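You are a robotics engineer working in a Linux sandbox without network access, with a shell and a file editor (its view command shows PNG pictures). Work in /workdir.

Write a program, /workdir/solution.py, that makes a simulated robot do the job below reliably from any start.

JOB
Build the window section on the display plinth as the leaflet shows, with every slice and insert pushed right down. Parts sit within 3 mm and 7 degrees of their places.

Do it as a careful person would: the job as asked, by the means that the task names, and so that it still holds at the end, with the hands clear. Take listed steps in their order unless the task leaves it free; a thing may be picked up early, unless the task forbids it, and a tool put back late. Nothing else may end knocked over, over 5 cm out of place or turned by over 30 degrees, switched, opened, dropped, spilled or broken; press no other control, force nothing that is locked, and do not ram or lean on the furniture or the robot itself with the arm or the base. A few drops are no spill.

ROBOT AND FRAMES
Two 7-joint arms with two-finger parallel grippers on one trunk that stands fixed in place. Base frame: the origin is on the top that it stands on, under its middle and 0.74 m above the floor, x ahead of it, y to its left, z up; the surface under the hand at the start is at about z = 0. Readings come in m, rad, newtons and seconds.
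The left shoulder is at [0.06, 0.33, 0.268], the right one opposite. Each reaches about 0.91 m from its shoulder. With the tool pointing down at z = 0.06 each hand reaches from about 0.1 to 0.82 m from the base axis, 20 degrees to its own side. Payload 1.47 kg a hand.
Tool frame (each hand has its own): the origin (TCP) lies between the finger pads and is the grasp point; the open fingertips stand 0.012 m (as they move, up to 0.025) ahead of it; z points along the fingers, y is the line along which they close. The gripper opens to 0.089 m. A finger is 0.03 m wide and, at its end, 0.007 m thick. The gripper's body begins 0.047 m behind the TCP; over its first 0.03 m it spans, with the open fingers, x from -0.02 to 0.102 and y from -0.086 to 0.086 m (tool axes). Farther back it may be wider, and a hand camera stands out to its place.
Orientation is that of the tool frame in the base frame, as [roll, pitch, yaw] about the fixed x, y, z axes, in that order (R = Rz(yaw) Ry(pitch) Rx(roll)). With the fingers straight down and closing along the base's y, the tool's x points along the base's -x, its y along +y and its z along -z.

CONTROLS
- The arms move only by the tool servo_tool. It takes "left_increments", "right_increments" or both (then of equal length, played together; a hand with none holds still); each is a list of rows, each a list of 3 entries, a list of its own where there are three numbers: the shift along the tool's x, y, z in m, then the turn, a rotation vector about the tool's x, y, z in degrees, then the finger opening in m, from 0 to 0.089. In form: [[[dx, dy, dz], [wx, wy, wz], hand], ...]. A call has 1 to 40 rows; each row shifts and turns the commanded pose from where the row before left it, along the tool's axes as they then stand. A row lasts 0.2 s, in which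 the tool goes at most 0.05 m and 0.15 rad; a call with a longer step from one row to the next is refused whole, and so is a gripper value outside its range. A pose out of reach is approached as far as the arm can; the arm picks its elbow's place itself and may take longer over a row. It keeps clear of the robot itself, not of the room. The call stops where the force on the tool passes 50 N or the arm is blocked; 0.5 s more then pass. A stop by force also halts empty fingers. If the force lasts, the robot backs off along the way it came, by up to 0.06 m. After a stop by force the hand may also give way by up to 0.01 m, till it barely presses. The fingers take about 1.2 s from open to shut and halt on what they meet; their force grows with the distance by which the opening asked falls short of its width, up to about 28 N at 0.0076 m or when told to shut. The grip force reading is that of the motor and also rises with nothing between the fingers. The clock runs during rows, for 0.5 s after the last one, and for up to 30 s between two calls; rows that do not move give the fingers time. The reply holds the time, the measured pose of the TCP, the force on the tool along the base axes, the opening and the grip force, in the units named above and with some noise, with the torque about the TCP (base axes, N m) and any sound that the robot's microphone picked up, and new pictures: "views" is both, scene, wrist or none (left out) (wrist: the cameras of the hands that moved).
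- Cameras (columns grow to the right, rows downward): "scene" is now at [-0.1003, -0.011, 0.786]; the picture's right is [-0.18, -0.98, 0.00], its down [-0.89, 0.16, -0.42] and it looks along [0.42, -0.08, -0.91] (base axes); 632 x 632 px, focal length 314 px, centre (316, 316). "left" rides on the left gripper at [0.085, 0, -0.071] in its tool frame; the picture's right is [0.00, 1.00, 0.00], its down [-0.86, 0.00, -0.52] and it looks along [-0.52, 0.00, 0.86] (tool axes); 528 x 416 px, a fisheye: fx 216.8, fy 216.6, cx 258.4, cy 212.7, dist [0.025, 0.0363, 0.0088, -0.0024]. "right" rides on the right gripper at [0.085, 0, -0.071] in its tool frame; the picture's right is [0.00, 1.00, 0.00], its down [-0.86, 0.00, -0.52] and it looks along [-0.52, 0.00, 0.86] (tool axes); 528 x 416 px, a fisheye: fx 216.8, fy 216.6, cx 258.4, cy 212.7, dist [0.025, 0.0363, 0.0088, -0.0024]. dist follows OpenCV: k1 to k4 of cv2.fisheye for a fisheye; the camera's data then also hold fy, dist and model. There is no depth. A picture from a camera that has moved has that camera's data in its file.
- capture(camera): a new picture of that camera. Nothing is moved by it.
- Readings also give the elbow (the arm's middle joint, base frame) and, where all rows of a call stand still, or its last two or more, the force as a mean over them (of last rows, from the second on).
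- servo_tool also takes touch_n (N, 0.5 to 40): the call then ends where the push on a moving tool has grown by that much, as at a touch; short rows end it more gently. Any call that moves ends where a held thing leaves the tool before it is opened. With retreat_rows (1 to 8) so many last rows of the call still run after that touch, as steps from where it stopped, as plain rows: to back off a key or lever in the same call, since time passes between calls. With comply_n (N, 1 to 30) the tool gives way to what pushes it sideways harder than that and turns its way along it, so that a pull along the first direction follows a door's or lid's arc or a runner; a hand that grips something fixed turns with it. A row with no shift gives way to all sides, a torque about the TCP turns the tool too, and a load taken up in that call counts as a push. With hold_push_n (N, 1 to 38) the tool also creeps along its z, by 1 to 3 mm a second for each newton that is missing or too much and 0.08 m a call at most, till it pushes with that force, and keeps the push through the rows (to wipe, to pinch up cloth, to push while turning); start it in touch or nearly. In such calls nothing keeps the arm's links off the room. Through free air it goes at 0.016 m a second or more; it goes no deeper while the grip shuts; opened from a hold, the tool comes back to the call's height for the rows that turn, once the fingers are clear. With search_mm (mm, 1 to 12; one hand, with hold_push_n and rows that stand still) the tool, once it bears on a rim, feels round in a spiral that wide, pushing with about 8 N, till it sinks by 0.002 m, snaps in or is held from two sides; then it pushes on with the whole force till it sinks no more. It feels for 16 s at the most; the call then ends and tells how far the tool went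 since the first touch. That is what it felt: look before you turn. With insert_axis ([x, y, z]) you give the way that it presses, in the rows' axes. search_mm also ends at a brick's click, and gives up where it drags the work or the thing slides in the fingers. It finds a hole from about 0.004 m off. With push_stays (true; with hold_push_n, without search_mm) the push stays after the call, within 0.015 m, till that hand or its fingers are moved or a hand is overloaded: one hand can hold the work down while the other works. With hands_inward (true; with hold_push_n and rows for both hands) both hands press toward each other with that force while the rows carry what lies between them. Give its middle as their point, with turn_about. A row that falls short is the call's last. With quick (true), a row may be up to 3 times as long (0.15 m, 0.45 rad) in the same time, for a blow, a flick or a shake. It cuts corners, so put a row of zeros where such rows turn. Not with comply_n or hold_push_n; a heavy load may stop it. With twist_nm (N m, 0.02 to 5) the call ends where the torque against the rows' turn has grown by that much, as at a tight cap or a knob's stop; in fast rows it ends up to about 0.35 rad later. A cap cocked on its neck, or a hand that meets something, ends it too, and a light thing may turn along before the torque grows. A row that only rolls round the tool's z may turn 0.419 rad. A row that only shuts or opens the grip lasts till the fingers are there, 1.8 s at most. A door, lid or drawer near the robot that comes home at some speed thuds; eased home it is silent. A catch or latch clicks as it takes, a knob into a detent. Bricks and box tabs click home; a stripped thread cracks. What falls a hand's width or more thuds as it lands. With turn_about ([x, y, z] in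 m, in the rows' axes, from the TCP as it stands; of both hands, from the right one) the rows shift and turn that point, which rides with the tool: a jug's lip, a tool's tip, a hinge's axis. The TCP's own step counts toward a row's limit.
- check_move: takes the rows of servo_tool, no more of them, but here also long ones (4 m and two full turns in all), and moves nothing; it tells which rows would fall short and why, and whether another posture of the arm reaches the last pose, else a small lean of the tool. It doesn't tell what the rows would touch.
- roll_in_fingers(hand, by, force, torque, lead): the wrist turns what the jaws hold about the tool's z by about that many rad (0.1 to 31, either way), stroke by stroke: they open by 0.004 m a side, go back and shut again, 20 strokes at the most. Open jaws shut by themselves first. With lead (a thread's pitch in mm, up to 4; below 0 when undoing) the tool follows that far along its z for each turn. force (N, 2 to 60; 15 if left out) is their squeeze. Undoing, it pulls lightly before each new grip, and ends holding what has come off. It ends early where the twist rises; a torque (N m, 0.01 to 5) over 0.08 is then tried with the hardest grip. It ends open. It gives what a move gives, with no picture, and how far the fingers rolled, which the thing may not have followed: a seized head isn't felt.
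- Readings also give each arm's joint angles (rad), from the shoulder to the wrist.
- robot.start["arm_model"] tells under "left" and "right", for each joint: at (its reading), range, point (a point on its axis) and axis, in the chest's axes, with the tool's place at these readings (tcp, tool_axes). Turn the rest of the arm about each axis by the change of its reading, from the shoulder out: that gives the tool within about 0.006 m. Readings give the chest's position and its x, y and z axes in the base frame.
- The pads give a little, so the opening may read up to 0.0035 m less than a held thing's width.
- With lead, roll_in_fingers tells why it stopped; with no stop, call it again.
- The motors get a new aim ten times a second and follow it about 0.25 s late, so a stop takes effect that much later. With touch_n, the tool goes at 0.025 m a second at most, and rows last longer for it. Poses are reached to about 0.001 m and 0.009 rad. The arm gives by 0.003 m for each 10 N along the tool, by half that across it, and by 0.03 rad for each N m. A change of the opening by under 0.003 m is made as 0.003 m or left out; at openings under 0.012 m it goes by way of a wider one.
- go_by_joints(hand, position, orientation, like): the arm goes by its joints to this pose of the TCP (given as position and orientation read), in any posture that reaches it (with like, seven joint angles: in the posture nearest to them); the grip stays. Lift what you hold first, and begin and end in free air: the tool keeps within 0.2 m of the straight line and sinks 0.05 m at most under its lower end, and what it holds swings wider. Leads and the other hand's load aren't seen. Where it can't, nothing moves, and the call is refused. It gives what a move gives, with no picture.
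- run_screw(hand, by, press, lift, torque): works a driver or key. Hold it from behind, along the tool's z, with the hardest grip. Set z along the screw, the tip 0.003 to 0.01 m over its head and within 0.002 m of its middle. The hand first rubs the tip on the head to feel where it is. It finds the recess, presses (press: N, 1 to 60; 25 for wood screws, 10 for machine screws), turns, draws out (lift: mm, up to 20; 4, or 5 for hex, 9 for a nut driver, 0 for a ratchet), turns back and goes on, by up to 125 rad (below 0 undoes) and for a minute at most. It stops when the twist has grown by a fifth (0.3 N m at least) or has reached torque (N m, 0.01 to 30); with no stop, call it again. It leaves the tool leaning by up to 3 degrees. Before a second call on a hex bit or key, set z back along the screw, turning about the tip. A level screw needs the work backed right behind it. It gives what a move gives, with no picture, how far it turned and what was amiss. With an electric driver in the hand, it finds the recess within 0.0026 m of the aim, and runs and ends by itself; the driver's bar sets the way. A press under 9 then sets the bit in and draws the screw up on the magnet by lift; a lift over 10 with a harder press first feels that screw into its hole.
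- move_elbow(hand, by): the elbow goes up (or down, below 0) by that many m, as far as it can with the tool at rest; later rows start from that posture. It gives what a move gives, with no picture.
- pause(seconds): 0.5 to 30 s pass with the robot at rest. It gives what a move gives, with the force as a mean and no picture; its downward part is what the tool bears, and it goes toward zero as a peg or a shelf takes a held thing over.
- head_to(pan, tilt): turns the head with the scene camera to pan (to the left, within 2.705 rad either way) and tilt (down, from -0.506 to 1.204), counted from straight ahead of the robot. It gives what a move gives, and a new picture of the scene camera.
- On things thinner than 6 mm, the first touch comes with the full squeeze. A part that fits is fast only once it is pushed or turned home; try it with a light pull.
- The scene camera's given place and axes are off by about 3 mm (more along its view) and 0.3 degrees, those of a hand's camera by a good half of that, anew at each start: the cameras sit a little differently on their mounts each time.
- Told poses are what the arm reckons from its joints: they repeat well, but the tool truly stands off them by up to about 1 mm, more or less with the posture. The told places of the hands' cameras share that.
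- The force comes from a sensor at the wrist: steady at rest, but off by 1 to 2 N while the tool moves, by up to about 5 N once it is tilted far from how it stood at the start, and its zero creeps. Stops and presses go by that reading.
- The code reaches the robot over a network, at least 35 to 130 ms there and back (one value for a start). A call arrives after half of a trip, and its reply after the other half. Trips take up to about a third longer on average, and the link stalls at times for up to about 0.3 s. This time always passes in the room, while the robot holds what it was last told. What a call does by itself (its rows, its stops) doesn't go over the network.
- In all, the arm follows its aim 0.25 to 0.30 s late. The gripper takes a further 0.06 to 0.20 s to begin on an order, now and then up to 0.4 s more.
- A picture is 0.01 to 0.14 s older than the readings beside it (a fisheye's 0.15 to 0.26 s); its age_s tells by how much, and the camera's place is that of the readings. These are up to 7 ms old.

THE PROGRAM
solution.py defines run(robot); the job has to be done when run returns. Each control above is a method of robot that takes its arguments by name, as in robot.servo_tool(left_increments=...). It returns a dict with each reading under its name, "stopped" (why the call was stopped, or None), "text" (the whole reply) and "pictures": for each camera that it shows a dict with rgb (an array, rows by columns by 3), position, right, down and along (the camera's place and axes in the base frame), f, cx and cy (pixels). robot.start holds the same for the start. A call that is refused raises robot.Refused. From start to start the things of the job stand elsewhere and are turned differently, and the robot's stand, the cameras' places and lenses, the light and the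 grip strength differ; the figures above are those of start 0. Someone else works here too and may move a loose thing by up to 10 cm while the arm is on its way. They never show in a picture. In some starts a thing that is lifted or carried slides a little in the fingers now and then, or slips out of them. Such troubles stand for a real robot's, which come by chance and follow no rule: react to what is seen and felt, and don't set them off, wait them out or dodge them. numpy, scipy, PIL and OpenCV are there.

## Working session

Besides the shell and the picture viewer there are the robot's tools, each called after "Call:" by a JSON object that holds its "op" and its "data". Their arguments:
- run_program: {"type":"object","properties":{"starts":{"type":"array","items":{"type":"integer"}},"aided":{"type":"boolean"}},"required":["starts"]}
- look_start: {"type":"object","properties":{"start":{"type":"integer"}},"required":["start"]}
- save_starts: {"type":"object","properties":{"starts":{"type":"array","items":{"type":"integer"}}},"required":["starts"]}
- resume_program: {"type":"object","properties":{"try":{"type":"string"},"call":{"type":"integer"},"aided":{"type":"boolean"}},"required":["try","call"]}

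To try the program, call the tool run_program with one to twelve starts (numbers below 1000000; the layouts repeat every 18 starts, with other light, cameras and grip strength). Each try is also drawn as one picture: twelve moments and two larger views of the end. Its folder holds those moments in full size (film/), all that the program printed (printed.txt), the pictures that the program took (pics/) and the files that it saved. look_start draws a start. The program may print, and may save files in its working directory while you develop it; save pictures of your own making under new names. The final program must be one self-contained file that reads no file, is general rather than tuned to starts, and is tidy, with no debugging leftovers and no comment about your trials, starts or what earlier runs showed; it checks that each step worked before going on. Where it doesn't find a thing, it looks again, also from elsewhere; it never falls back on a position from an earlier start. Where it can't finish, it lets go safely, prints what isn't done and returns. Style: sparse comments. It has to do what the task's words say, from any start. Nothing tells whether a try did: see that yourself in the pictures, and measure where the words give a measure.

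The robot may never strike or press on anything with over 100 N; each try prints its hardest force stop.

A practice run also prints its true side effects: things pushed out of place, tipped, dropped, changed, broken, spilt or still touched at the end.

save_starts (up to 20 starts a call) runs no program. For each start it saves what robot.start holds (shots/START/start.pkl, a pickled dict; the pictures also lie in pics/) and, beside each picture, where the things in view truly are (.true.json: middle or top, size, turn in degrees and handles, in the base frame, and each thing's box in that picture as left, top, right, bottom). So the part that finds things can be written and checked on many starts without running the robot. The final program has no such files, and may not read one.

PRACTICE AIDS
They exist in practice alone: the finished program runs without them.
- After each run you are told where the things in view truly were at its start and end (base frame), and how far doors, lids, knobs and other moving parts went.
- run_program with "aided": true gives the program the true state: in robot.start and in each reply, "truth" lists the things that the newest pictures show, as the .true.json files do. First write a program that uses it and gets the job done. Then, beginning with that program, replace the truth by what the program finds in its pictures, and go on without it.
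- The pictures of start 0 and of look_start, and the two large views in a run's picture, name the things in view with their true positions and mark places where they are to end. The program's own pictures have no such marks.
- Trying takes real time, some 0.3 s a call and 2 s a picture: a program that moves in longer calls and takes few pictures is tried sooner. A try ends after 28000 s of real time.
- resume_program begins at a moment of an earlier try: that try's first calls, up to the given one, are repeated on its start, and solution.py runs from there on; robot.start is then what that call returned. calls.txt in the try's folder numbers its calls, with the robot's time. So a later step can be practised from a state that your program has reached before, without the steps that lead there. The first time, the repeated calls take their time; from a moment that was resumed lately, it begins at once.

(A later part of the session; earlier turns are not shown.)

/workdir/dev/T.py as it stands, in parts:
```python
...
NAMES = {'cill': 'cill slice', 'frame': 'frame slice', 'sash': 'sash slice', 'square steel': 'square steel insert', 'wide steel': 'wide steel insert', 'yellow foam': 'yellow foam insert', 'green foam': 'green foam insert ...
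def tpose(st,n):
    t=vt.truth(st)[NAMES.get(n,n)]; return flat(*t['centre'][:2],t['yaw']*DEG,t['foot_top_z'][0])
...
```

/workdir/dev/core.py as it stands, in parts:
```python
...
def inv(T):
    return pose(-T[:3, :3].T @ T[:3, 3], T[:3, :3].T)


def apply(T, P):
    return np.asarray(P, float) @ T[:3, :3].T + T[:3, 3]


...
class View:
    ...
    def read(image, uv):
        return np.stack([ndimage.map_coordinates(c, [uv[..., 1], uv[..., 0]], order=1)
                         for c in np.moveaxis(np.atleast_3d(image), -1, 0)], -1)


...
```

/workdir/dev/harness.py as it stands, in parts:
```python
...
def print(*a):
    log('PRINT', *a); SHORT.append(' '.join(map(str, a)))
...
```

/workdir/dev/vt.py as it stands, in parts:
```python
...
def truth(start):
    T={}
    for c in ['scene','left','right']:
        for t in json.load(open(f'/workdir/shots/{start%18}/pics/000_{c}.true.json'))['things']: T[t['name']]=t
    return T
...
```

```bash
cd /workdir/dev; cat plan.py harness.py
```

```text
# ---------------------------------------------------------------- planning

# Where the fingers take each part: pad middle x, y, closing direction (degrees), width, depth of the tips, opening.
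GRIPS = {
    'cill': [(2.5, -13, 0, 28, 22, 20), (2.5, -42, 0, 28, 22, 20)],
    'frame': [(-10, 0, 90, 70, 22, 62), (-10, -4, 0, 54, 22, 46)],
    'sash': [(4, 0, 90, 68, 22, 60), (-1, -1, 0, 48, 22, 40)],
    'square steel': [(0, 0, 90, 31, 20, 0), (0, 0, 0, 31, 20, 0)],
    'wide steel': [(0, 0, 90, 32, 20, 0), (0, 0, 0, 41, 20, 0)],
    'yellow foam': [(0, 0, 90, 12, 20, 0)],
    'green foam': [(0, 0, 90, 11.5, 20, 0)],
    'glazing': [(-3, 0, 90, 28, 22, 25), (0, 0, 0, 70, 22, 67)],
    'bridge': [(0, 0, 0, 5, 16, 0)],
    'bead': [(0, -6, 0, 20, 16, 12), (-2, 0.5, 90, 23, 20, 15)],
}
EDGE_GRIPS = {'yellow foam': [(0, 0, 0, 47, 20, 39)], 'green foam': [(0, 0, 0, 41, 20, 33)],
              'bridge': [(0, 0, 90, 28, 16, 0)]}
BENCH = (np.eye(4), [np.array([[-1, -1, -0.1], [1, 1, 0]])])
POSTS = [(flat(x, y, k * math.pi / 4), [np.array([[-r, -0.42 * r, 0], [r, 0.42 * r, top]])]) for k in range(4)
         for x, y, r, top in [(0, 0, 0.045, 0.9), (0.06, 0.33, 0.06, 0.35), (0.06, -0.33, 0.06, 0.35)]]
POST_SOLIDS = solids(POSTS)


def heights(T, boxes):
    z = [apply(T, corners(box))[:, 2] for box in boxes]
    return np.min(z), np.max(z)


def upright(T):
    return T[2, 2] > math.cos(12 * DEG)


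def posture(arm, T):
    """T with its heading wound into the wrist's range, and how awkward it is for the arm."""
    wrist = (T[:3, 3] - 0.247 * T[:3, 2])[:2]
    own, other = wrist - (0.06, arm.sign * 0.33), wrist - (0.06, -arm.sign * 0.33)
    middle = arm.sign * 2.85 + 0.7 * math.atan2(own[1], own[0])
    off = wrap(heading(T) - middle)
    tight = [0.2 - np.hypot(*own), np.hypot(*own) - 0.6, 0.13 - np.hypot(*wrist), 0.3 - np.hypot(*other)]
    lean = np.interp(math.atan2(-T[2, 0], -T[2, 2]) / DEG, [-70, -60, -45, -30, -15, 0, 15, 30, 50, 60],
                     [99, 2.5, 1.3, 0.7, 0.3, 0, 0.7, 2.0, 2.5, 99])
    cost = (off / math.pi) ** 6 + 25 * sum(max(0, t) for t in tight) + lean + 8 * T[2, 1] ** 2
    return (T, middle + off), cost


def routes(start, goal, room, cruise, load=()):
    """Clear ways from start to goal, both (pose, heading), that go up over everything on the bench."""
    def body(T):
        return [(T, hand_boxes(0.06))] + [(T @ held, boxes) for held, boxes in load]

    def above(T, turn):
        return raised(T, max(0, cruise - min(heights(*thing)[0] for thing in body(T)))), turn

    def clear(T):
        return clearance(solids(body(T)), room) > 6 * MM and not (load and clearance(solids(body(T)[1:]), POST_SOLIDS) < 0)

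    def cramped(T):
        x, y = (T[:3, 3] - 0.247 * T[:3, 2])[:2]
        return min(np.hypot(x - 0.06, abs(y) - 0.33), np.hypot(T[0, 3] - 0.06, abs(T[1, 3]) - 0.33), x + 0.08) < 0.2

    a, b = above(*start), above(*goal)
    ways = [[b], *([(pose((x, T[1, 3], T[2, 3] + z), T[:3, :3]), turn) for T, turn in (a, b)] + [b]
                   for x, z in [(0.32, 0), (0.26, 0), (0.26, 0.12)])]
    if np.hypot(*(a[0] - b[0])[:2, 3]) + 0.1 * abs(a[1] - b[1]) > 0.13 and any(map(cramped, legs(a, [b], 0.04, 0.4))):
        ways = ways[1:] + ways[:1]
    for stops in ways:
        if all(map(clear, legs(a, stops, 0.03, 0.25))):
            yield [a, *stops, goal]


class Grasp:
    """A way to hold a part: G is the tool's pose in the part's frame."""

    def __init__(self, shape, grip, flip, lean, fallen):
        x, y, direction, width, depth, opening = grip
        self.shape, self.width, self.opening = shape, width * MM, opening * MM
        self.wide = min(WIDEST, self.width + 16 * MM)
        G = tool_at((x * MM, y * MM, 0), (direction - 90 + flip) * DEG, lean * DEG)
        G = G @ pose((0, 0, 0.01 - tip_ahead(self.width)))
        tips = shape.height - (depth + (24 if fallen else 8) * abs(math.sin(lean * DEG))) * MM
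        self.G = raised(G, tips - heights(G, finger_boxes(self.width))[0])

    def room(self, T, others):
        return min(clearance(solids([(T @ self.G, hand_boxes(gap))]), others) for gap in (self.width, self.wide))

    def back_off(self, T, others):
        """Hold a fallen part higher up, as far as the bench and its neighbours demand."""
        for _ in range(30):
            if self.room(T, others) > 1.2 * MM:
                break
            self.G = inv(T) @ raised(T @ self.G, 1 * MM)

    def holds(self):
        """Whether the pads meet the part and nothing else of the hand does."""
        part = solids([(np.eye(4), self.shape.boxes)])
        pad = np.array([[-0.015, -0.05, tip_ahead(self.width) - 0.03], [0.015, 0.05, tip_ahead(self.width)]])
        return (clearance(solids([(self.G, BODY)]), part) > 3 * MM and clearance(solids([(self.G, [pad])]), part) < -2.5 * MM
                and clearance(solids([(self.G, finger_boxes(self.wide))]), part) > 0)

    def over(self, T):
        """The tool's pose with the whole hand clear above the part at T."""
        return raised(T @ self.G, heights(T, self.shape.boxes)[1] + 0.015 - heights(T @ self.G, hand_boxes(self.wide))[0])

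    def short(self, T, others):
        """How far above T the part has to be let go for the fingers to stay clear."""
        for lift in np.arange(0, 31) * MM:
            if clearance(solids([(raised(T @ self.G, lift), hand_boxes(self.width + 4 * MM))]), others) > 1 * MM:
                return lift
        return None


# ================= DEV HARNESS =================
import pickle, glob, sys, time as _time, traceback
np.set_printoptions(precision=1, suppress=True, linewidth=200)
NAMES = {'cill': 'cill slice', 'frame': 'frame slice', 'sash': 'sash slice', 'square steel': 'square steel insert', 'wide steel': 'wide steel insert', 'yellow foam': 'yellow foam insert', 'green foam': 'green foam insert', 'glazing': 'glazing slice', 'bridge': 'blue glazing bridge', 'bead': 'bead slice', 'plinth': 'display plinth', 'holder': 'insert holder', 'leaflet': 'leaflet'}
OPT = dict(last=None, drop={}, verbose=True)
#OPTS
LOG, SHOTS, TRUTH, CUR, SHORT = [], [], {}, {}, []
_print = print
def log(*a):
    LOG.append(f'[{CUR["robot"].n} {CUR["job"].state["time"]:.0f}] ' + ' '.join(f'{x:.2f}' if isinstance(x, float) else str(x) for x in a))
def print(*a):
    log('PRINT', *a); SHORT.append(' '.join(map(str, a)))
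def dpose(A, B):
    D = inv(B) @ A
    return np.r_[D[:3, 3] / MM, rotvec(D[:3, :3]) / DEG]
def vs(name, T):
    t = TRUTH.get(NAMES[name])
    if not t or T is None: return ''
    if name == 'leaflet': return f'true {t["centre"]} {t["yaw"]}'
    e = (SHAPES[name].middle(T) - t['centre']) / MM
    if name == 'plinth': e[2] = 0
    return f'err {e} yaw {wrap(yaw_of(T) - t["yaw"] * DEG, 2 * math.pi / SHAPES[name].turns) / DEG:.1f} tilt {math.degrees(math.acos(np.clip(T[2, 2], -1, 1))):.0f}/{t["tilt"]}'

class Counter:
    def __init__(self, robot):
        self.robot, self.n, self.start, self.Refused = robot, 0, robot.start, robot.Refused
    def __getattr__(self, k):
        def call(**kw):
            self.n += 1
            r = getattr(self.robot, k)(**kw)
            if r.get('pictures'): TRUTH.update({t['name']: t for t in r.get('truth', [])})
            if r.get('stopped'): log('   stop:', r['stopped'][:70])
            if r.get('sound'): log('   sound:', r['sound'])
            return r
        return call

_look = Arm.look
def look(arm):
    v = _look(arm); job = CUR['job']
    f = sys._getframe(1); st = []
    while f:
        if f.f_code.co_name in Job.__dict__: st.append(f.f_code.co_name)
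        f = f.f_back
    SHOTS.append(dict(tag='/'.join(st[::-1][1 if CUR.get('name') else 0:]) + ' ' + CUR.get('name', ''), hand=arm.side, pic=arm.state['pictures'][arm.side], mount=arm.camera.mount.copy(), gain=arm.camera.gain,
                      where=dict(job.where), held=job.held, truth=dict(TRUTH), call=CUR['robot'].n, state={k: x for k, x in arm.state.items() if k != 'pictures'}))
    return v
Arm.look = look

_creep = Arm.creep
def creep(arm, goal):
    rec = []
    try:
        for left, F, M in _creep(arm, goal):
            rec.append(f'{left / MM:.1f}:{F[2]:.0f}'); yield left, F, M
    finally:
        if rec: log('   creep', ' '.join(rec), 'side', F[:2], 'xy', (arm.T[:2, 3] - goal[:2, 3]) / MM, 'gap', arm.gap / MM)
Arm.creep = creep

def wrap_method(name, after):
    old = getattr(Job, name)
    def new(self, *a, **k):
        before = self.held
        r = old(self, *a, **k); after(self, r, before, *a); return r
    setattr(Job, name, new)
def _match(self, r, b, name, views, guesses, *a):
    if sys._getframe(2).f_code.co_name != 'locate': log('  match', sys._getframe(2).f_code.co_name, name, len(views), 'q', float(r[1]), 'moved', dpose(r[0], guesses[0]), vs(name, r[0]))
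wrap_method('match', _match)
wrap_method('locate', lambda self, r, b, name, *a: log('  locate', name, 'q', float(r[1]), None if r[0] is None else r[0][:3, 3] / MM, vs(name, r[0])))
wrap_method('choose', lambda self, r, b, name: log('---', name, r[0].arm.side, f'cost {r[0].cost:.1f} w {r[0].grasp.width} lean {math.atan2(-r[0].pick[0][2, 0], -r[0].pick[0][2, 2]) / DEG:.0f}->{math.atan2(-r[0].put[0][2, 0], -r[0].put[0][2, 2]) / DEG:.0f} yaw {r[0].pick[1] / DEG:.0f}->{r[0].put[1] / DEG:.0f} short {r[0].short / MM:.0f} final {r[0].final}'))
wrap_method('track', lambda self, r, b, name, g: log('  track', name, 'slid', dpose(self.held @ inv(b), np.eye(4)), 'q', CUR.get('qs')[-5:], vs(name, self.arm.T @ self.held), 'gap', self.arm.gap / MM))
wrap_method('sight', lambda self, r, b, name, plan: log('  sight', name, dpose(r, plan.end), 'q', CUR.get('qs')[-1:]))
_fit = fit
def fit(*a, **k):
    r = _fit(*a, **k); CUR['qs'] = CUR.get('qs', [])[-8:] + [round(r[1], 2)]; return r
_go = Job.go
def go(self, T, name=None):
    r = _go(self, T, name)
    if not r: log('   no go', self.arm.side, T[:3, 3] / MM, round(heading(T) / DEG), sys._getframe(1).f_code.co_name)
    return r
Job.go = go
_take = Job.take
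def take(self, name, plan, there):
    r = _take(self, name, plan, there)
    if OPT['drop'].get(name):
        self.arm.move(raised(self.arm.aim, OPT['drop'][name].pop(0) * MM), 0.4)
        log('FORCED DROP', name); CUR['dropper'](self, name, plan)
    return r
Job.take = take

def run(robot):
    robot = Counter(robot); job = Job(robot); CUR.update(robot=robot, job=job); t0 = _time.time()
    try:
        if robot.start['time'] > 0:
            f = sorted(glob.glob(f'/workdir/runs/*/snap_*_{robot.start["time"]:.1f}.pkl'))[-1]
            robot.n = int(f.split('_')[-2])
            mine, arms, k, tr = pickle.load(open(f, 'rb'))
            job.__dict__.update(mine); job.arm = job.arms[k]; TRUTH.update(tr)
            for arm, d in zip(job.arms, arms):
                arm.camera.__dict__.update(d.pop('camera')); arm.__dict__.update(d)
        else:
            job.prepare()
            for arm in job.arms: log(arm.side, vs('plinth', arm.plinth), 'mount', arm.camera.mount[:3, 3] / MM)
        for name in SEATS:
            if OPT['last'] == 'prepare': break
            if name in job.built: continue
            CUR['name'] = name
            pickle.dump(({k: v for k, v in job.__dict__.items() if k not in ('robot', 'state', 'arms', 'arm')},
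                         [{k: (v.__dict__ if k == 'camera' else v) for k, v in a.__dict__.items() if k not in ('robot', 'state')} for a in job.arms], job.arms.index(job.arm), TRUTH),
                        open(f'snap_{name.replace(" ", "")}_{robot.n}_{job.state["time"]:.1f}.pkl', 'wb'))
            job.install(name)
            if name == OPT['last']: break
        else:
            CUR['name'] = 'end'
            if hasattr(job, 'review'): job.review()
            job.park()
    except Mishap as e:
        print('Stopped:', e)
    except Exception:
        print(traceback.format_exc()[-900:])
    finally:
        pickle.dump(SHOTS, open('shots.pkl', 'wb'))
        open('log.txt', 'w').write('\n'.join(LOG) + '\n')
        _print('; '.join(SHORT), '| built', len(job.built), f'real {_time.time() - t0:.0f}')
```

```bash
cd /workdir/dev; cat job.py
```

```text
# ---------------------------------------------------------------- the job

# Waypoints (mm along the plinth's axes, from the part's place) that keep a part off its neighbours on the way down.
ENTRY = {'frame': [(3, 0, 14), (0, 0, 14)], 'sash': [(0, -3, 14), (0, 0, 14)], 'bead': [(2.5, -2.5, 14), (0, 0, 14)],
         'glazing': [(-1.5, -2.5, 15), (-1.5, 0, 15), (-1.5, 0, 5), (0.3, 0, 5)]}
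SURVEYS = [[(0.26, 0.50, 135, 0), (0.48, 0.44, 90, -15), (0.45, 0.18, 90, -15), (0.22, 0.13, 180, -10)],
           [(0.20, 0.52, 180, -15), (0.40, 0.55, 180, 0), (0.40, 0.32, 135, -15), (0.32, 0.08, 90, 0)]]
SEARCH_ORDER = ['holder', 'sash', 'frame', 'cill', 'glazing', 'bead', 'square steel', 'wide steel', *HELD_IN_SLOTS]
WHOLE_BENCH = np.array([[0.0, -0.68], [0.72, 0.58]])
LEVEL = [4 * MM, 4 * MM, 0.1 * MM, 0.01 * DEG, 0.01 * DEG, 8 * DEG]
LOOSE = [3 * MM, 3 * MM, 3 * MM, 2 * DEG, 2 * DEG, 4 * DEG]
IN_HAND = [1 * MM, 0.3 * MM, 3 * MM, 0.3 * DEG, 3 * DEG, 0.3 * DEG]
CLOSE = (8, 5, 3, 2, 1.5)
SURE = 0.45

Plan = collections.namedtuple('Plan', 'cost arm grasp pick put end short final')


class Mishap(Exception):
    """A step went wrong in a way that a new attempt may mend."""


def is_insert(name):
    return SEATS[name][0] != 'plinth'


class Job:
    def __init__(self, robot):
        self.robot, self.state = robot, dict(robot.start)
        self.arms = [Arm(robot, side, self.state) for side in ('right', 'left')]
        self.arm, self.held = self.arms[0], None
        self.where, self.last_seen, self.built = {}, {}, []

    # ---- the bench as it is known

    def things(self, but=(), near=None):
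        things = [(T, SHAPES[name].boxes) for name, T in self.where.items() if name not in but]
        things.append((self.where['plinth'], SLAB))
        return [thing for thing in things if near is None or np.linalg.norm(thing[0][:3, 3] - near[:3, 3]) < 0.25]

    def room(self, but=()):
        return solids(self.things(but) + [BENCH])

    def routes(self, start, goal, name=None, held=None):
        tops = [heights(T, SHAPES[part].boxes)[1] for part, T in self.where.items() if part in SEATS and part != name]
        load = [(held, SHAPES[name].boxes)] if name else []
        return routes(start, goal, self.room([name]), max(0.128, max(tops, default=0) + 0.014), load)

    def seats(self, name):
        host, x, y = SEATS[name]
        T, turns = self.where[host], SHAPES[name].turns
        at = apply(T, (x * MM, y * MM, 0))
        return [flat(at[0], at[1], yaw_of(T) + 2 * math.pi * k / turns, DECK) for k in range(turns)]

    def nearest_seat(self, name, T):
        return min(self.seats(name), key=lambda seat: np.linalg.norm(seat - T))

    def error(self, name, T):
        """How far the part at T is off its place: sideways, upward and in angle."""
        seat, shape = self.nearest_seat(name, T), SHAPES[name]
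        off = shape.middle(T) - shape.middle(seat)
        return np.hypot(*off[:2]), off[2], np.linalg.norm(rotvec(seat[:3, :3].T @ T[:3, :3]))

    def seated(self, name, T):
        sideways, up, angle = self.error(name, T)
        return sideways < (2.3 if name == 'bridge' else 3) * MM and up < 2 * MM and angle < 5.5 * DEG

    def started(self, name, T):
        sideways, up, angle = self.error(name, T)
        return is_insert(name) and sideways < 5 * MM and up < SHAPES[SEATS[name][0]].height and angle < 8 * DEG

    def forget(self, name):
        self.last_seen[name] = SHAPES[name].middle(self.where.pop(name))

    # ---- moving about

    def go(self, T, name=None):
        arm = self.arm
        for stops in self.routes((arm.aim, arm.turn), posture(arm, T)[0], name, self.held):
            if arm.reaches(stops):
                return arm.follow(stops, 0.8 if name else 1.0)
        return False

    def park(self):
        arm, T = self.arm, tool_at((0.30, self.arm.sign * 0.52, 0.30), self.arm.sign * math.pi / 2)
        if np.linalg.norm(arm.aim - T) > 0.1 and not self.go(T):
            arm.home()

    def use(self, arm):
        """Park the other arm, and take this arm's own reckoning of the plinth."""
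        if arm is not self.arm:
            self.park()
        self.arm = arm
        if arm.plinth is not None:
            change = arm.plinth @ inv(self.where['plinth'])
            for name in ['plinth', *self.built]:
                self.where[name] = change @ self.where[name]

    # ---- looking

    def survey(self, stations):
        views, sign = [], self.arm.sign
        self.arm.opening = WIDEST
        for x, y, yaw, lean in stations:
            if any(self.go(tool_at((x, sign * y, z), sign * yaw * DEG, lean * DEG)) for z in (0.24, 0.33)):
                views.append(self.arm.look())
        return views

    def circle(self, p, z, headings, back=0.03):
        """Pictures of the point p from those of the headings that can be reached."""
        poses = [tool_at(np.r_[p[:2], z] - rot(EZ * yaw) @ EX * back, yaw) for yaw in headings]
        poses.sort(key=lambda T: posture(self.arm, T)[0][1])
        ends = [abs(posture(self.arm, T)[0][1] - self.arm.turn) for T in (poses[0], poses[-1])]
        return [self.arm.look() for T in poses[::1 if ends[0] < ends[1] else -1] if self.go(T)]

    def side_view(self, name, T):
        """One more picture of the part at T, from a quarter turn away."""
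        arm, shape = self.arm, SHAPES[name]
        p = np.r_[shape.middle(T)[:2], max(0.15, heights(T, shape.boxes)[1] + 0.04)]
        poses = [tool_at(p, arm.turn + k * 70 * DEG) for k in (-1, 1)]
        poses.sort(key=lambda T: posture(arm, T)[1] + abs(posture(arm, T)[0][1] - arm.turn))
        return [arm.look()] if any(map(self.go, poses)) else []

    def match(self, name, views, guesses, sigma, reaches=CLOSE):
        """The best of the poses that the guesses lead to, and the share of its edges that the pictures show."""
        best = (guesses[0], 0.0)
        for guess in guesses:
            near = sorted(views, key=lambda v: np.linalg.norm(v.T[:3, 3] - guess[:3, 3]))[:5]
            T, share, count = fit(near, SHAPES[name], guess, sigma, reaches, blockers=self.things([name], guess))
            best = max(best, (T, share * min(1, count / 50)), key=lambda found: found[1])
        return best

    def locate(self, name, views, area, rests):
        found, others = (None, 0.0, 0.0), self.things([name, 'holder'] if name in HELD_IN_SLOTS else [name]) + POSTS
        for rest in rests:
            for score, guess in candidates(views, SHAPES[name], rest, *area, others, count=6):
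                T, share = self.match(name, views, [guess], LEVEL, (5, 3, 2, 1.5))
                found = max(found, (T, share, share + score / 2), key=lambda f: f[2])
        return found[:2]

    def take_stock(self, views, names, area):
        for name in names:
            T, share = self.locate(name, views, area, [flat(0, 0, 0, SLOT if name in HELD_IN_SLOTS else 0)])
            if share > 0.38:
                self.where[name] = T

    def prepare(self):
        for arm in self.arms:
            arm.home()
        self.state.update(self.robot.head_to(pan=0.0, tilt=1.1))
        scene, plinth = View(self.state['pictures']['scene'], Camera()), SHAPES['plinth']
        self.where['leaflet'] = leaflet_in(scene)
        self.where['plinth'] = candidates([scene], plinth, np.eye(4), (0.05, -0.35), (0.55, 0.35), cell=3 * MM)[0][1]
        views = []
        for arm in self.arms:
            self.use(arm)
            views += self.survey(SURVEYS[0])
            p = apply(self.where['plinth'], (0, -0.03, 0))
            close = self.circle(p, 0.15, np.array([0, 0.5, 1]) * math.pi * arm.sign, 0.0)
            close += self.circle(p, 0.06, np.array([0, 0.5]) * math.pi * arm.sign, -0.02)
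            middle = self.where['plinth'][:2, 3]
            arm.plinth = calibrate(close, candidates(close, plinth, np.eye(4), middle - 0.03, middle + 0.03)[0][1])
            if fit(close, plinth, arm.plinth, LEVEL, (1.5,))[1] < SURE:
                raise Mishap('the plinth is not to be seen')
            self.use(arm)
            views += close
        self.where['leaflet'] = self.match('leaflet', views[::2], [self.where['leaflet']], LEVEL, (12, 8, 5, 3))[0]
        self.take_stock(views, SEARCH_ORDER, WHOLE_BENCH)
        if any(name not in self.where for name in SEATS):
            for arm in self.arms[::-1]:
                self.use(arm)
                views += self.survey(SURVEYS[1])
            self.take_stock(views, [name for name in SEARCH_ORDER if name not in self.where], WHOLE_BENCH)

    def find(self, name):
        """Search round the place where the part was last seen, or else the whole bench."""
        p = self.last_seen.pop(name, None)
        self.arm.opening = WIDEST
        if p is None:
            views, area = [], WHOLE_BENCH
            for arm in sorted(self.arms, key=lambda arm: arm is not self.arm):
                self.use(arm)
                views += self.survey(SURVEYS[0] + SURVEYS[1][::-1])
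        else:
            views, area = self.circle(p, 0.17, np.arange(4) * math.pi / 2), p[:2] + [[-0.16], [0.16]]
        self.take_stock(views, [name], area)
        if name not in self.where:
            raise Mishap('it is not to be seen')

    # ---- choosing a way

    def free_spot(self, name, arm):
        """A place on the bench where the part can be set down and taken anew."""
        others, T = solids(self.things([name])), self.where[name]
        spots = [flat(x, arm.sign * y) for x in np.arange(0.26, 0.5, 0.04) for y in np.arange(0.04, 0.5, 0.04)]
        probe = [np.array([[-0.02, -0.02, 0], [0.02, 0.02, 0.2]])]
        return min(spots, key=lambda S: 0.1 * np.linalg.norm(S[:3, 3] - T[:3, 3]) -
                   min(0.09, clearance(solids([(S, probe)]), others)))

    def plans(self, name):
        shape, T, room, found = SHAPES[name], self.where[name], self.room([name]), []
        spots = {arm: self.free_spot(name, arm) for arm in self.arms}
        for (rank, grip), flip, lean in itertools.product(enumerate(GRIPS[name]), (0, 180), range(-60, 31, 15)):
            grasp = Grasp(shape, grip, flip, lean, False)
            free = grasp.room(T, room)
            if free < 2 * MM or grasp.room(T, POST_SOLIDS) < 0 or not grasp.holds():
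                continue
            seats = [(end, grasp.short(end, room), True) for end in self.seats(name)]
            for arm in self.arms:
                pick, effort = posture(arm, T @ grasp.G)
                effort += 0.3 * rank + 40 * max(0, 0.012 - free) + max(0, -arm.sign * T[1, 3])
                if effort > 6:
                    continue
                stands = [spots[arm] @ flat(0, 0, k * math.pi / 2) for k in range(4) if name != 'bridge']
                for end, short, final in seats + [(S, 0.0, False) for S in stands if grasp.room(S, room) > 8 * MM]:
                    if short is not None and (short < 13 * MM or is_insert(name)):
                        put, strain = posture(arm, raised(end @ grasp.G, short))
                        cost = effort + strain + 10 * short + 0.05 * abs(pick[1] - put[1]) + (0 if final else 2)
                        found.append(Plan(cost, arm, grasp, pick, put, end, short, final))
        return sorted(found, key=lambda plan: plan.cost)

    def choose(self, name):
        """The easiest plan that an arm can follow, with its ways to the part and on from there."""
        ways, checks = {}, 0
        for plan in self.plans(name):
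            arm, grasp = plan.arm, plan.grasp
            if checks > 80:
                break
            self.use(arm)
            if (arm, grasp) not in ways:
                ways[arm, grasp] = None
                for stops in itertools.islice(self.routes((arm.aim, arm.turn), plan.pick), 2):
                    checks += 1
                    if arm.reaches(stops):
                        ways[arm, grasp] = stops
                        break
            there = ways[arm, grasp]
            for onward in itertools.islice(self.routes(plan.pick, plan.put, name, inv(grasp.G)), 2) if there else ():
                checks += 1
                if arm.reaches(there + onward):
                    return plan, there, onward
        raise Mishap('no arm can take it')

    # ---- handling

    def take(self, name, plan, there):
        arm, grasp, expected = plan.arm, plan.grasp, self.where[name]
        arm.opening = grasp.wide
        over = (grasp.over(expected), plan.pick[1])
        if not arm.follow(there[:-1] + [over]):
            raise Mishap('the arm was stopped on its way')
        views, sigma = [arm.look()], LEVEL
        if name in HELD_IN_SLOTS:
            views, sigma = views + self.side_view(name, expected), LOOSE[:2] + LEVEL[2:3] + LOOSE[3:]
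            self.go(over[0])
        T, share = self.match(name, views, [expected], sigma)
        if share < SURE:
            self.forget(name)
            raise Mishap('it is not where it was')
        self.where[name] = T
        if grasp.room(T, self.room([name])) < 0.5 * MM:
            raise Mishap('it has shifted')
        if arm.settle(grasp.over(T)) and arm.move(T @ grasp.G, 0.3, touch_n=4):
            arm.grip(grasp.opening)
            if self.holding(grasp):
                slip = inv(arm.T) @ T @ grasp.G
                self.held = pose(slip[:3, 3] * (1, 0, 1), rot(rotvec(slip[:3, :3]) * EY)) @ inv(grasp.G)
                self.forget(name)
                return T
            arm.grip(grasp.wide)
        arm.move(grasp.over(T), 0.3)
        self.forget(name)
        raise Mishap('the fingers missed it')

    def holding(self, grasp):
        return max(grasp.opening + 1.2 * MM, grasp.width - 10 * MM) < self.arm.gap < grasp.width + 4 * MM

    def track(self, name, grasp):
        """Look at the part in the hand and take in how it has slid."""
        arm, shape, view = self.arm, SHAPES[name], self.arm.look()
        if not self.holding(grasp):
            raise Mishap('it slipped out of the fingers')
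        if 'foam' in name and grasp.width < 0.02:
            shape = bar(2 * shape.boxes[0][1, 0] / MM, arm.gap / MM + 0.6, shape.height / MM, shape.colour, 1.0)
        best = SURE
        for down, tilt in [(0, 0), (4, 0), (8, 0), (3, -4), (3, 4)]:
            guess = arm.T @ pose(EZ * down * MM, rot(EY * tilt * DEG)) @ self.held
            T, share, _ = fit([view], shape, guess, IN_HAND, (5, 3, 2, 1.5), arm.T, self.things(near=guess))
            if share > best:
                best, held = share + 0.05, inv(arm.T) @ T
        if best > SURE:
            self.held = held
        return view

    def sight(self, name, plan):
        """Where the part has to end, as seen from above that place."""
        view, host = self.track(name, plan.grasp), SEATS[name][0]
        if not plan.final:
            return plan.end
        end, blockers = self.nearest_seat(name, plan.end), self.things([host])[:-1]
        blockers.append((self.arm.T @ self.held, SHAPES[name].boxes))
        doubt = [MM, MM, 0.3 * MM, 1e-4, 1e-4, 0.5 * DEG]
        T, share, count = fit([view], SHAPES[host], self.where[host], doubt, (4, 3, 2, 1.5), blockers=blockers)
        if share > 0.4 and count > 40:
            end = T @ inv(self.where[host]) @ end
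            end[2, 3] = DECK
        elif is_insert(name):
            raise Mishap(f'the {host} is not in its place')
        return end

    def hover(self, name, end):
        """The height over end at which the part is clear of everything round that place."""
        part = solids([(end, SHAPES[name].boxes)])
        tops = [heights(T, [box])[1] for T, boxes in self.things(near=end) for box in boxes
                if clearance(solids([(T, [box])]), part) < 4.5 * MM]
        return max(0.03, *tops, 0.03) + 6 * MM - heights(end, SHAPES[name].boxes)[0]

    def lower(self, name, plan, hover):
        """Bring the part down in its place, an insert far enough into its chamber to stand there."""
        arm, bias, axes = self.arm, np.zeros(3), self.where['plinth'][:3, :3]
        insert = plan.final and is_insert(name)
        mouth = SHAPES[SEATS[name][0]].height
        stop = max(plan.short, mouth - 24 * MM) if insert else plan.short
        entry = [np.array(p) * MM for p in ENTRY.get(name, []) if plan.final]
        entry = [np.r_[p[:2], max(p[2], stop)] for p in entry] or [EZ * hover]
        for _ in range(6):
            goal = shifted(self.sight(name, plan) @ inv(self.held), bias)
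            top = shifted(goal, axes @ np.r_[entry[0][:2], hover])
            arm.settle(top)
            arm.tare()
            if not insert:
                path = entry + [np.r_[entry[-1][:2], stop or -3 * MM]]
                all(arm.move(shifted(goal, axes @ p), 0.1, touch_n=8) for p in path)
            contact = np.zeros(3)
            for left, force, torque in arm.creep(raised(goal, stop)):
                if force[2] > (12 if not insert else 27 if stop + left < mouth - 1.8 * MM else 5):
                    foot = (arm.T @ self.held)[:3, 3] - arm.T[:3, 3]
                    contact = unit(np.cross(EZ, torque - np.cross(foot, force)))
                    break
            left = arm.T[2, 3] - goal[2, 3]
            arm.relax()
            if not self.holding(plan.grasp):
                raise Mishap('it slipped out of the fingers')
            if left < (mouth - 5 * MM if insert else stop + (1.5 if plan.final else 4) * MM):
                return
            bias = 0.7 * bias - contact * 1.5 * MM
            arm.move(raised(arm.aim, top[2, 3] - arm.aim[2, 3]), 0.2)
        raise Mishap('it does not go in')

    def release(self, name, grasp):
        arm = self.arm
        self.where[name], self.held = arm.T @ self.held, None
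        arm.grip(min(WIDEST, grasp.width + 4 * MM))
        arm.move(raised(arm.aim, grasp.over(self.where[name])[2, 3] - (self.where[name] @ grasp.G)[2, 3] + 5 * MM), 0.3)

    def abandon(self, name, grasp, origin):
        """Set the part down where it came from, if it is still in the fingers."""
        arm = self.arm
        self.state.update(self.robot.pause(seconds=1))
        if self.holding(grasp):
            T = origin @ inv(self.held)
            if self.go(raised(T, 0.03), name) and arm.settle(raised(T, 0.03)):
                arm.move(raised(T, -2 * MM), 0.1, touch_n=5)
            else:
                arm.move(raised(arm.aim, -heights(arm.T @ self.held, SHAPES[name].boxes)[0]), 0.1, touch_n=5)
            self.release(name, grasp)
            self.forget(name)
        else:
            self.last_seen[name], self.held = arm.T[:3, 3], None

    def inspect(self, name, guesses):
        """See how the part stands now that the hand has left it."""
        views = [self.arm.look()]
        T, share = self.match(name, views, guesses, LOOSE)
        if share < SURE or name == 'bridge' or not (self.seated(name, T) or self.started(name, T)):
            views += self.side_view(name, guesses[0])
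            T, share = self.match(name, views, guesses, LOOSE)
        if share < SURE:
            self.forget(name)
            raise Mishap('it did not stay where it was put')
        self.where[name] = T

    def transfer(self, name):
        plan, there, onward = self.choose(name)
        arm, grasp = plan.arm, plan.grasp
        origin = self.take(name, plan, there)
        try:
            if not arm.move(raised(arm.aim, onward[0][0][2, 3] - arm.aim[2, 3]), 0.4):
                raise Mishap('the lift was cut short')
            self.track(name, grasp)
            hover = self.hover(name, plan.end)
            over = raised(plan.end @ inv(self.held), hover)
            if not arm.follow(onward[1:-1] + [(over, plan.put[1] + wrap(heading(over) - plan.put[1]))], 0.8):
                raise Mishap('the carry was cut short')
            self.lower(name, plan, hover)
        except Mishap:
            self.abandon(name, grasp, origin)
            raise
        self.release(name, grasp)
        self.inspect(name, [self.where[name], plan.end] if plan.short else [self.where[name]])

    def press(self, name):
        """Push a started insert right down with the fingertips."""
        arm, T, height, plinth = self.arm, self.where[name], SHAPES[name].height, self.where['plinth']
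        top, foam = apply(T, (0, 0, height)), 'foam' in name
        arm.opening = 14 * MM if foam else 22 * MM
        at = np.r_[top[:2], DECK + height + tip_ahead(arm.opening)] - foam * 7.5 * MM * plinth[:3, 1]
        poses = [tool_at(at, yaw_of(plinth) + yaw * DEG) for yaw in ((90, 270) if foam else (45, 135, 225, 315))]
        poses.sort(key=lambda P: posture(arm, P)[1] + 0.1 * abs(posture(arm, P)[0][1] - arm.turn))
        proud = top[2] - DECK - height
        home = next((P for P in poses if self.go(raised(P, proud + 0.025))), None)
        if home is None:
            raise Mishap('no way to press it')
        if arm.move(raised(home, proud + 6 * MM), 0.2, touch_n=4):
            arm.settle(raised(home, proud + 6 * MM))
        arm.tare()
        felt = [0.0]
        for left, force, _ in arm.creep(raised(home, -0.7 * MM if foam else -1.5 * MM)):
            felt.append(force[2])
            if force[2] > 44 or left < 2.5 * MM and force[2] > np.median(felt[-5:]) + 3:
                break
        proud = max(0.0, arm.T[2, 3] - home[2, 3])
        arm.relax()
        arm.move(raised(arm.aim, 0.04), 0.3)
        self.where[name] = raised(self.nearest_seat(name, T), proud)
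        self.inspect(name, [self.where[name], T])
        return proud < 1.2 * MM

    def install(self, name):
        pressed = False
        for _ in range(9):
            try:
                if name not in self.where:
                    self.find(name)
                if self.started(name, self.where[name]):
                    pressed = self.press(name)
                else:
                    self.transfer(name)
                if self.seated(name, self.where[name]) and (pressed or not is_insert(name)):
                    self.where[name] = self.nearest_seat(name, self.where[name])
                    self.built.append(name)
                    return
            except Mishap as mishap:
                print(f'{name}: {mishap}')
        raise Mishap(f'the {name} could not be fitted')


def run(robot):
    job = Job(robot)
    try:
        job.prepare()
        for name in SEATS:
            job.install(name)
    except Mishap as mishap:
        print(f'Stopped: {mishap}.')
    job.park()
    missing = [name for name in SEATS if name not in job.built]
    print(f'Not done: {", ".join(missing)}.' if missing else 'The window section is built.')
```

```bash
cd /workdir/dev; cat T.py show.py t9.py; cat vt.py; ls ../runs | tail -20; cat ../runs/029_start2/log.txt; cat ../runs/029_start8/log.txt; ls ../runs/029_start2
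```

```text
import sys,time,pickle,glob
for f in ['core','parts','vision','arm']: exec(open(f'/workdir/dev/{f}.py').read())
import vt
np.set_printoptions(precision=2,suppress=True,linewidth=200)
NAMES = {'cill': 'cill slice', 'frame': 'frame slice', 'sash': 'sash slice', 'square steel': 'square steel insert', 'wide steel': 'wide steel insert', 'yellow foam': 'yellow foam insert', 'green foam': 'green foam insert', 'glazing': 'glazing slice', 'bridge': 'blue glazing bridge', 'bead': 'bead slice', 'plinth': 'display plinth'}
def tpose(st,n):
    t=vt.truth(st)[NAMES.get(n,n)]; return flat(*t['centre'][:2],t['yaw']*DEG,t['foot_top_z'][0])
NAMES.update(holder='insert holder',leaflet='leaflet')
def toolof(st,h): return pose(st[h+'_position'],Rotation.from_euler('xyz',st[h+'_orientation']).as_matrix())
def mkview(s,cams):
    h=s['hand']; c=cams.setdefault(h,Camera())
    if 'mount' in s: c.mount[:]=s['mount']
    if s.get('gain') is not None: c.gain=s['gain']
    if not h: return View(s['pic'],c)
    st=s['state']
    return View(s['pic'],c,(toolof(st,h),finger_boxes(st[h+'_finger_gap'])))
def err(T,Q,turns=1): return np.r_[(T[:2,3]-Q[:2,3])*1e3, wrap(yaw_of(T)-yaw_of(Q),2*math.pi/turns)/DEG]
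def dpose(A,B):
    D=inv(B)@A; return np.r_[D[:3,3]/MM,rotvec(D[:3,:3])/DEG]
def overlay(v,shape,T,size=70,k=3,blockers=(),c=None):
    idx,P,g,d,w=measure(v,shape,T,2,blockers)
    c=v.project(shape.middle(T)) if c is None else c
    x,y=np.clip(c.astype(int),size,np.array(v.rgb.shape[1::-1])-size)
    im=cv2.resize(np.clip(v.rgb[y-size:y+size,x-size:x+size],0,255).astype(np.uint8),None,fx=k,fy=k,interpolation=cv2.INTER_CUBIC)
    for p,dd,ww in zip(v.project(P),d,w):
        q=((p-[x-size,y-size]+0.5)*k-0.5).round().astype(int)
        cv2.circle(im,tuple(map(int,q)),0,(0,255,255) if abs(dd)<0.8 and ww>0.25 else (255,0,255),-1)
    return im
def montage(ims,n=4,name='a'):
    ims=list(ims)
    while len(ims)%n: ims.append(0*ims[0])
    vt.save(np.vstack([np.hstack(ims[i:i+n]) for i in range(0,len(ims),n)]),name)

_truth=vt.truth
def fulltruth(run):
    st=int(run.split('start')[1]); T=_truth(st)
    for s in pickle.load(open(run+'/shots.pkl','rb')):
        for t in s.get('state',{}).get('truth',[]): T.setdefault(t['name'],t)
    vt.truth=lambda st: T
import sys,vt,numpy as np,cv2
run=sys.argv[1]; S=vt.load(run)
keys=sys.argv[2].split(',')
sel=[s for s in S if any(k in s['tag'] for k in keys)]
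ims=[]
for s in sel[:12]:
    im=s['pic']['rgb'][20:380,60:460].copy(); cv2.putText(im,s['tag'],(3,14),0,0.5,(255,0,255),1); ims.append(im)
while len(ims)%4: ims.append(0*ims[0])
vt.save(np.vstack([np.hstack(ims[i:i+4]) for i in range(0,len(ims),4)]))
print([s['tag'] for s in sel])
exec(open('T.py').read())
for run in sorted(glob.glob('../runs/00[67]_*')):
    st=int(run.split('start')[1]); fulltruth(run); S=pickle.load(open(run+'/shots.pkl','rb'))
    cams={}
    V=[mkview(s,cams) for s in S]
    P=candidates(V[:1],SHAPES['plinth'],np.eye(4),(0.05,-0.35),(0.55,0.35),cell=3*MM,count=1)[0][1]
    for h in ('left','right'):
        vs=[v for v,s in zip(V,S) if s['hand']==h and s['tag']=='calib']
        if vs: P=calibrate(vs,candidates(vs,SHAPES['plinth'],np.eye(4),P[:2,3]-.03,P[:2,3]+.03,count=1)[0][1])
    sv=[v for v,s in zip(V,S) if s['tag']=='survey']
    taken=[(leaflet_in(V[0]),SHAPES['leaflet'].boxes),(P,SLAB)]+[(tpose(st,n),SHAPES[n].boxes) for n in ('cill','frame','sash','glazing','bead','holder') if NAMES[n] in vt.truth(st)]
    out=f'{st}'
    for n in ['square steel','wide steel']:
        sh=SHAPES[n]; Q=tpose(st,n)
        for filled in (False,True):
            C=candidates(sv,sh,np.eye(4),(0.02,-0.65),(0.72,0.55),taken,count=4,filled=filled)
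            out+=' |'
            for sc,T in C[:3]:
                e=err(T,Q,sh.turns); ok=np.hypot(*e[:2])<6
                out+=f' {sc:.2f}'+(('*' if abs(e[2])<12 else '?') if ok else '')
    print(out)
import numpy as np, cv2, pickle, math, json
from PIL import Image
def proj(pic,P):
    d=np.asarray(P,float)-pic['position']
    x=d@pic['right'];y=d@pic['down'];z=d@pic['along']
    if 'dist' in pic:
        r=np.hypot(x,y)+1e-12; t=np.arctan2(r,z);k=pic['dist'];t2=t*t
        td=t*(1+t2*(k[0]+t2*(k[1]+t2*(k[2]+t2*k[3]))))
        return np.stack([pic['f']*td*x/r+pic['cx'],pic['fy']*td*y/r+pic['cy']],-1)
    return np.stack([pic['f']*x/z+pic['cx'],pic['f']*y/z+pic['cy']],-1)
def rect(pic,o,ex,ey,w,h,res,interp=cv2.INTER_CUBIC):
    u=(np.arange(int(w/res))+.5)*res-w/2; v=(np.arange(int(h/res))+.5)*res-h/2
    P=np.asarray(o)+u[None,:,None]*np.asarray(ex)+v[:,None,None]*np.asarray(ey)
    m=proj(pic,P).astype(np.float32)
    return cv2.remap(pic['rgb'],m[...,0],m[...,1],interp)
def load(run): return pickle.load(open(f'/workdir/runs/{run}/shots.pkl','rb'))
def save(im,n='a'): Image.fromarray(im).save(f'/workdir/v/{n}.png')
def truth(start):
    T={}
    for c in ['scene','left','right']:
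        for t in json.load(open(f'/workdir/shots/{start%18}/pics/000_{c}.true.json'))['things']: T[t['name']]=t
    return T
def grid(im,w,h,res,step=10):
    im=im.copy()
    for k in range(-20,21):
        x=int(round((k*step*1e-3+w/2)/res)); y=int(round((h/2-k*step*1e-3)/res))
        if 0<=x<im.shape[1]:
            im[::3,x]=(0,255,255); cv2.putText(im,str(k*step),(x+2,12),0,0.45,(255,255,0),1)
        if 0<=y<im.shape[0]:
            im[y,::3]=(0,255,255); cv2.putText(im,str(k*step),(2,y-2),0,0.45,(255,255,0),1)
    return im
def topview(pic,t,w,h,res,z=None,dyaw=0):
    a=math.radians(t['yaw']+dyaw); ex=np.array([math.cos(a),math.sin(a),0]); ey=np.array([-math.sin(a),math.cos(a),0])
    return rect(pic,[*t['centre'][:2],t['foot_top_z'][1] if z is None else z],ex,-ey,w,h,res)
016_start0
017_start3
018_start3
019_start3
020_start3
021_start3
022_start3
023_start3
024_start3
025_start3
026_start1
026_start2
026_start4
026_start5
026_start6
026_start7
027_start3
028_start5
029_start2
029_start8
[8 13]    no go right [ 480. -440.  240.] -90 <genexpr>
[61 88]   match prepare leaflet 9 q 0.28 moved [-6.4 -3.3  6.4  0.  -0.4 -0.2] true [0.503, -0.229, 0.133] -92.0
[61 88]   locate holder q 0.69 [ 323.3 -127.     0.1] err [-0.7  0.   0.1] yaw 0.2 tilt 0/0
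[61 88]   locate sash q 0.82 [ 79.9 167.4   0. ] err [-0.1  1.4  0. ] yaw 0.5 tilt 0/0
[61 88]   locate frame q 0.69 [ 223.7 -315.7   -0.1] err [ 0.7  1.3 -0.1] yaw -0.2 tilt 0/0
[61 88]   locate cill q 0.81 [343.4 138.4  -0.1] err [ 0.4  0.4 -0.1] yaw 0.3 tilt 0/0
[61 88]   locate glazing q 0.43 [ 343.6 -264.4    0. ] err [-1.4  0.6 -0.5] yaw -1.5 tilt 0/0
[61 88]   locate bead q 0.75 [ 102.3 -424.2    0. ] err [0.3 0.8 0. ] yaw -0.1 tilt 0/0
[61 88]   locate square steel q 0.80 [ 318.2 -381.1    0. ] err [0.2 0.9 0. ] yaw -0.4 tilt 0/0
[61 88]   locate wide steel q 0.75 [267.9 315.1  -0.1] err [-0.1  0.1 -0.1] yaw -0.3 tilt 0/0
[61 88]   locate yellow foam q 0.84 [326.1 -85.2   5. ] err [-1.9 -0.2 -0. ] yaw -0.1 tilt 0/0
[61 88]   locate green foam q 0.86 [ 322.4 -126.8    5. ] err [-1.6  0.2 -0. ] yaw -0.5 tilt 0/0
[61 88]   locate bridge q 0.44 [ 348.1 -161.1    5. ] err [28.1  5.9 -0. ] yaw 26.6 tilt 0/3
[61 88] right err [-0.4  0.5  0. ] yaw -0.2 tilt 0/0 mount [ 0.1  1.6 -3. ]
[61 88] left err [0.3 1.  0. ] yaw 0.0 tilt 0/0 mount [ 0.1 -0.5  0.5]
[61 88]   match prepare leaflet 9 q 0.60 moved [ 3.9  0.3 -0.4 -0.  -0.8 -0.4] true [0.704, -0.114, 0.133] -87.0
[61 88]   locate holder q 0.44 [525.1 -64.4   0.1] err [-0.9  2.6  0.1] yaw 0.4 tilt 0/0
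[61 88]   locate sash q 0.86 [190.9 170.3   0. ] err [-3.1 -0.7  0. ] yaw 0.3 tilt 0/0
[61 88]   locate frame q 0.84 [ 183.1 -265.9   -0. ] err [ 2.1 -0.9 -0. ] yaw 0.9 tilt 0/0
[61 88]   locate cill q 0.69 [386.5 218.5   0.1] err [-2.5  0.5  0.1] yaw 0.6 tilt 0/0
[61 88]   locate glazing q 0.52 [ 406.2 -322.5   -0. ] err [-0.8 -0.5 -0.5] yaw 0.4 tilt 0/0
[61 88]   locate bead q 0.62 [ 297.1 -410.8    0. ] err [-0.9  0.2  0. ] yaw 1.5 tilt 0/0
[61 88]   locate square steel q 0.83 [ 590.2 -363.2   -0. ] err [-0.8  0.8 -0. ] yaw 0.2 tilt 0/0
[61 88]   locate wide steel q 0.72 [596.9 328.4  -0. ] err [-1.1 -0.6 -0. ] yaw -0.6 tilt 0/0
[61 88]   locate yellow foam q 0.88 [530.1 -24.2   5. ] err [ 2.1  0.8 -0. ] yaw -1.7 tilt 0/0
[61 88]   locate green foam q 0.94 [528.6 -65.7   5. ] err [ 2.6  1.3 -0. ] yaw 0.8 tilt 0/0
[61 88]   locate bridge q 0.34 [ 525.7 -105.7    5. ] err [2.7 0.3 0. ] yaw 25.2 tilt 0/3
[87 157]   locate bridge q 0.42 [ 519.2 -106.7    5. ] err [-3.8 -0.7 -0. ] yaw 23.8 tilt 0/3
[87 157] right err [-0.4  0.6  0. ] yaw 0.5 tilt 0/0 mount [-1.7 -1.3  4. ]
[87 157] left err [-1.  0.  0.] yaw -0.3 tilt 0/0 mount [1.6 0.9 1.5]
calls.txt
film
film.png
log.txt
pics
printed.txt
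shots.pkl
solution.py
```

View /workdir/start0/pics/000_scene.png

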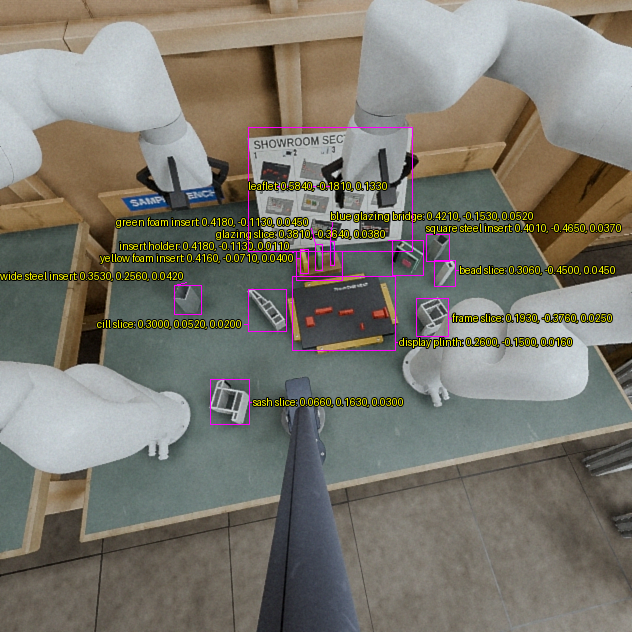

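```bash
cd /workdir/dev; cat > t10.py <<'E'
exec(open('T.py').read())
for st in range(18):
    T=vt.truth(st)
    if 'insert holder' not in T: print(st,'no holder'); continue
    H=tpose(st,'holder'); P=tpose(st,'plinth') if 'display plinth' in T else None
    out=f"{st} H {H[:2,3]*1e3} {T['insert holder']['yaw']} P {P[:2,3]*1e3 if P is not None else None} {T['display plinth']['yaw'] if P is not None else None}"
    for n in ('yellow foam','green foam','bridge'):
        if NAMES[n] in T:
            t=T[NAMES[n]]; out+=f" | {apply(inv(H),t['centre'])[:2]*1e3} {t['yaw']-T['insert holder']['yaw']:.0f} t{t['tilt']}"
    if 'leaflet' in T: out+=f" L {T['leaflet']['centre']} {T['leaflet']['yaw']}"
    print(out)
E
python3 t10.py
```

```text
0 H [ 418. -113.] -87.0 P [ 260. -150.] -90.0 | [-42.05   0.2 ] 90 t0 | [0. 0.] 90 t0 | [40.1  0.9] 0 t3 L [0.584, -0.181, 0.133] -94.0
1 H [520. -85.] -85.0 P [ 360. -150.] -90.0 | [-42.19  -0.32] 90 t0 | [0. 0.] 90 t0 | [40.11 -0.5 ] 0 t3 L [0.693, -0.207, 0.133] -93.0
2 H [ 324. -127.] -96.0 P [ 160. -100.] -90.0 | [-42.19  -0.41] 90 t0 | [-0.  0.] 90 t0 | [40.2  0.2] 0 t3 L [0.503, -0.229, 0.133] -92.0
3 H [ 531. -133.] -94.0 P [ 360. -150.] -90.0 | [-42.11   0.06] 90 t0 | [0. 0.] 90 t0 | [39.11 -0.27] 0 t3 L [0.698, -0.039, 0.133] -94.0
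4 H [465. -70.] -90.0 P [ 310. -100.] -90.0 | [-42.   0.] 90 t0 | [0. 0.] 90 t0 | [40.  0.] 0 t3 L [0.631, -0.091, 0.133] -84.0
5 H [ 526. -114.] -93.0 P [ 360. -150.] -90.0 | [-42.1   0.8] 90 t0 | [0. 0.] 90 t0 | [40.05  0.1 ] 0 t3 L [0.694, -0.266, 0.133] -95.0
6 H [544. -86.] -93.0 P [360. -50.] -90.0 | [-42.05  -0.2 ] 90 t0 | [-0.  0.] 90 t0 | [40.05  0.1 ] 0 t3 L [0.709, 0.076, 0.133] -89.0
7 H [ 502. -119.] -82.0 P [ 310. -100.] -90.0 | [-42.29   0.89] 90 t0 | [0. 0.] 90 t0 | [39.46  0.51] 0 t3 L [0.663, -0.151, 0.133] -89.0
8 H [526. -67.] -93.0 P [360. -50.] -90.0 | [-42.05  -0.2 ] 90 t0 | [0. 0.] 90 t0 | [39.1  -0.95] 0 t3 L [0.704, -0.114, 0.133] -87.0
9 H [515. -20.] -90.0 P [360. -50.] -90.0 | [-42.   0.] 90 t0 | [0. 0.] 90 t0 | [40.  0.] 0 t3 L [0.684, -0.109, 0.133] -97.0
10 H [465. -70.] -90.0 P [ 310. -100.] -90.0 | [-42.   0.] 90 t0 | [0. 0.] 90 t0 | [40.  0.] 0 t3 L [0.64, -0.166, 0.133] -81.0
11 no holder
12 H [425.  67.] -85.0 P [260. -50.] -90.0 | [-42.19  -0.32] 90 t0 | [0. 0.] 90 t0 | [40.11 -0.5 ] 0 t3 L [0.594, 0.046, 0.133] -87.0
13 H [ 525. -200.] -105.0 P [ 360. -150.] -90.0 | [-42.45   0.01] 90 t0 | [0. 0.] 90 t0 | [39.29  0.18] 0 t3 L [0.707, -0.219, 0.133] -85.0
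14 H [ 424. -104.] -89.0 P [ 260. -100.] -90.0 | [-42.01  -0.27] 90 t0 | [-0.  0.] 90 t0 | [39.99 -0.7 ] 0 t3 L [0.58, -0.082, 0.133] -87.0
15 H [ 470. -127.] -99.0 P [310. -50.] -90.0 | [-42.58   0.34] 90 t0 | [-0.  0.] 90 t0 | [39.61 -0.81] 0 t3 L [0.635, -0.096, 0.133] -88.0
16 H [515. -20.] -90.0 P [360. -50.] -90.0 | [-42.   0.] 90 t0 | [0. 0.] 90 t0 | [40.  0.] 0 t3 L [0.668, 0.039, 0.133] -87.0
17 H [464. -58.] -90.0 P [ 310. -100.] -90.0 | [-42.   0.] 90 t0 | [0. 0.] 90 t0 | [40.  0.] 0 t3 L [0.642, -0.132, 0.133] -99.0
```

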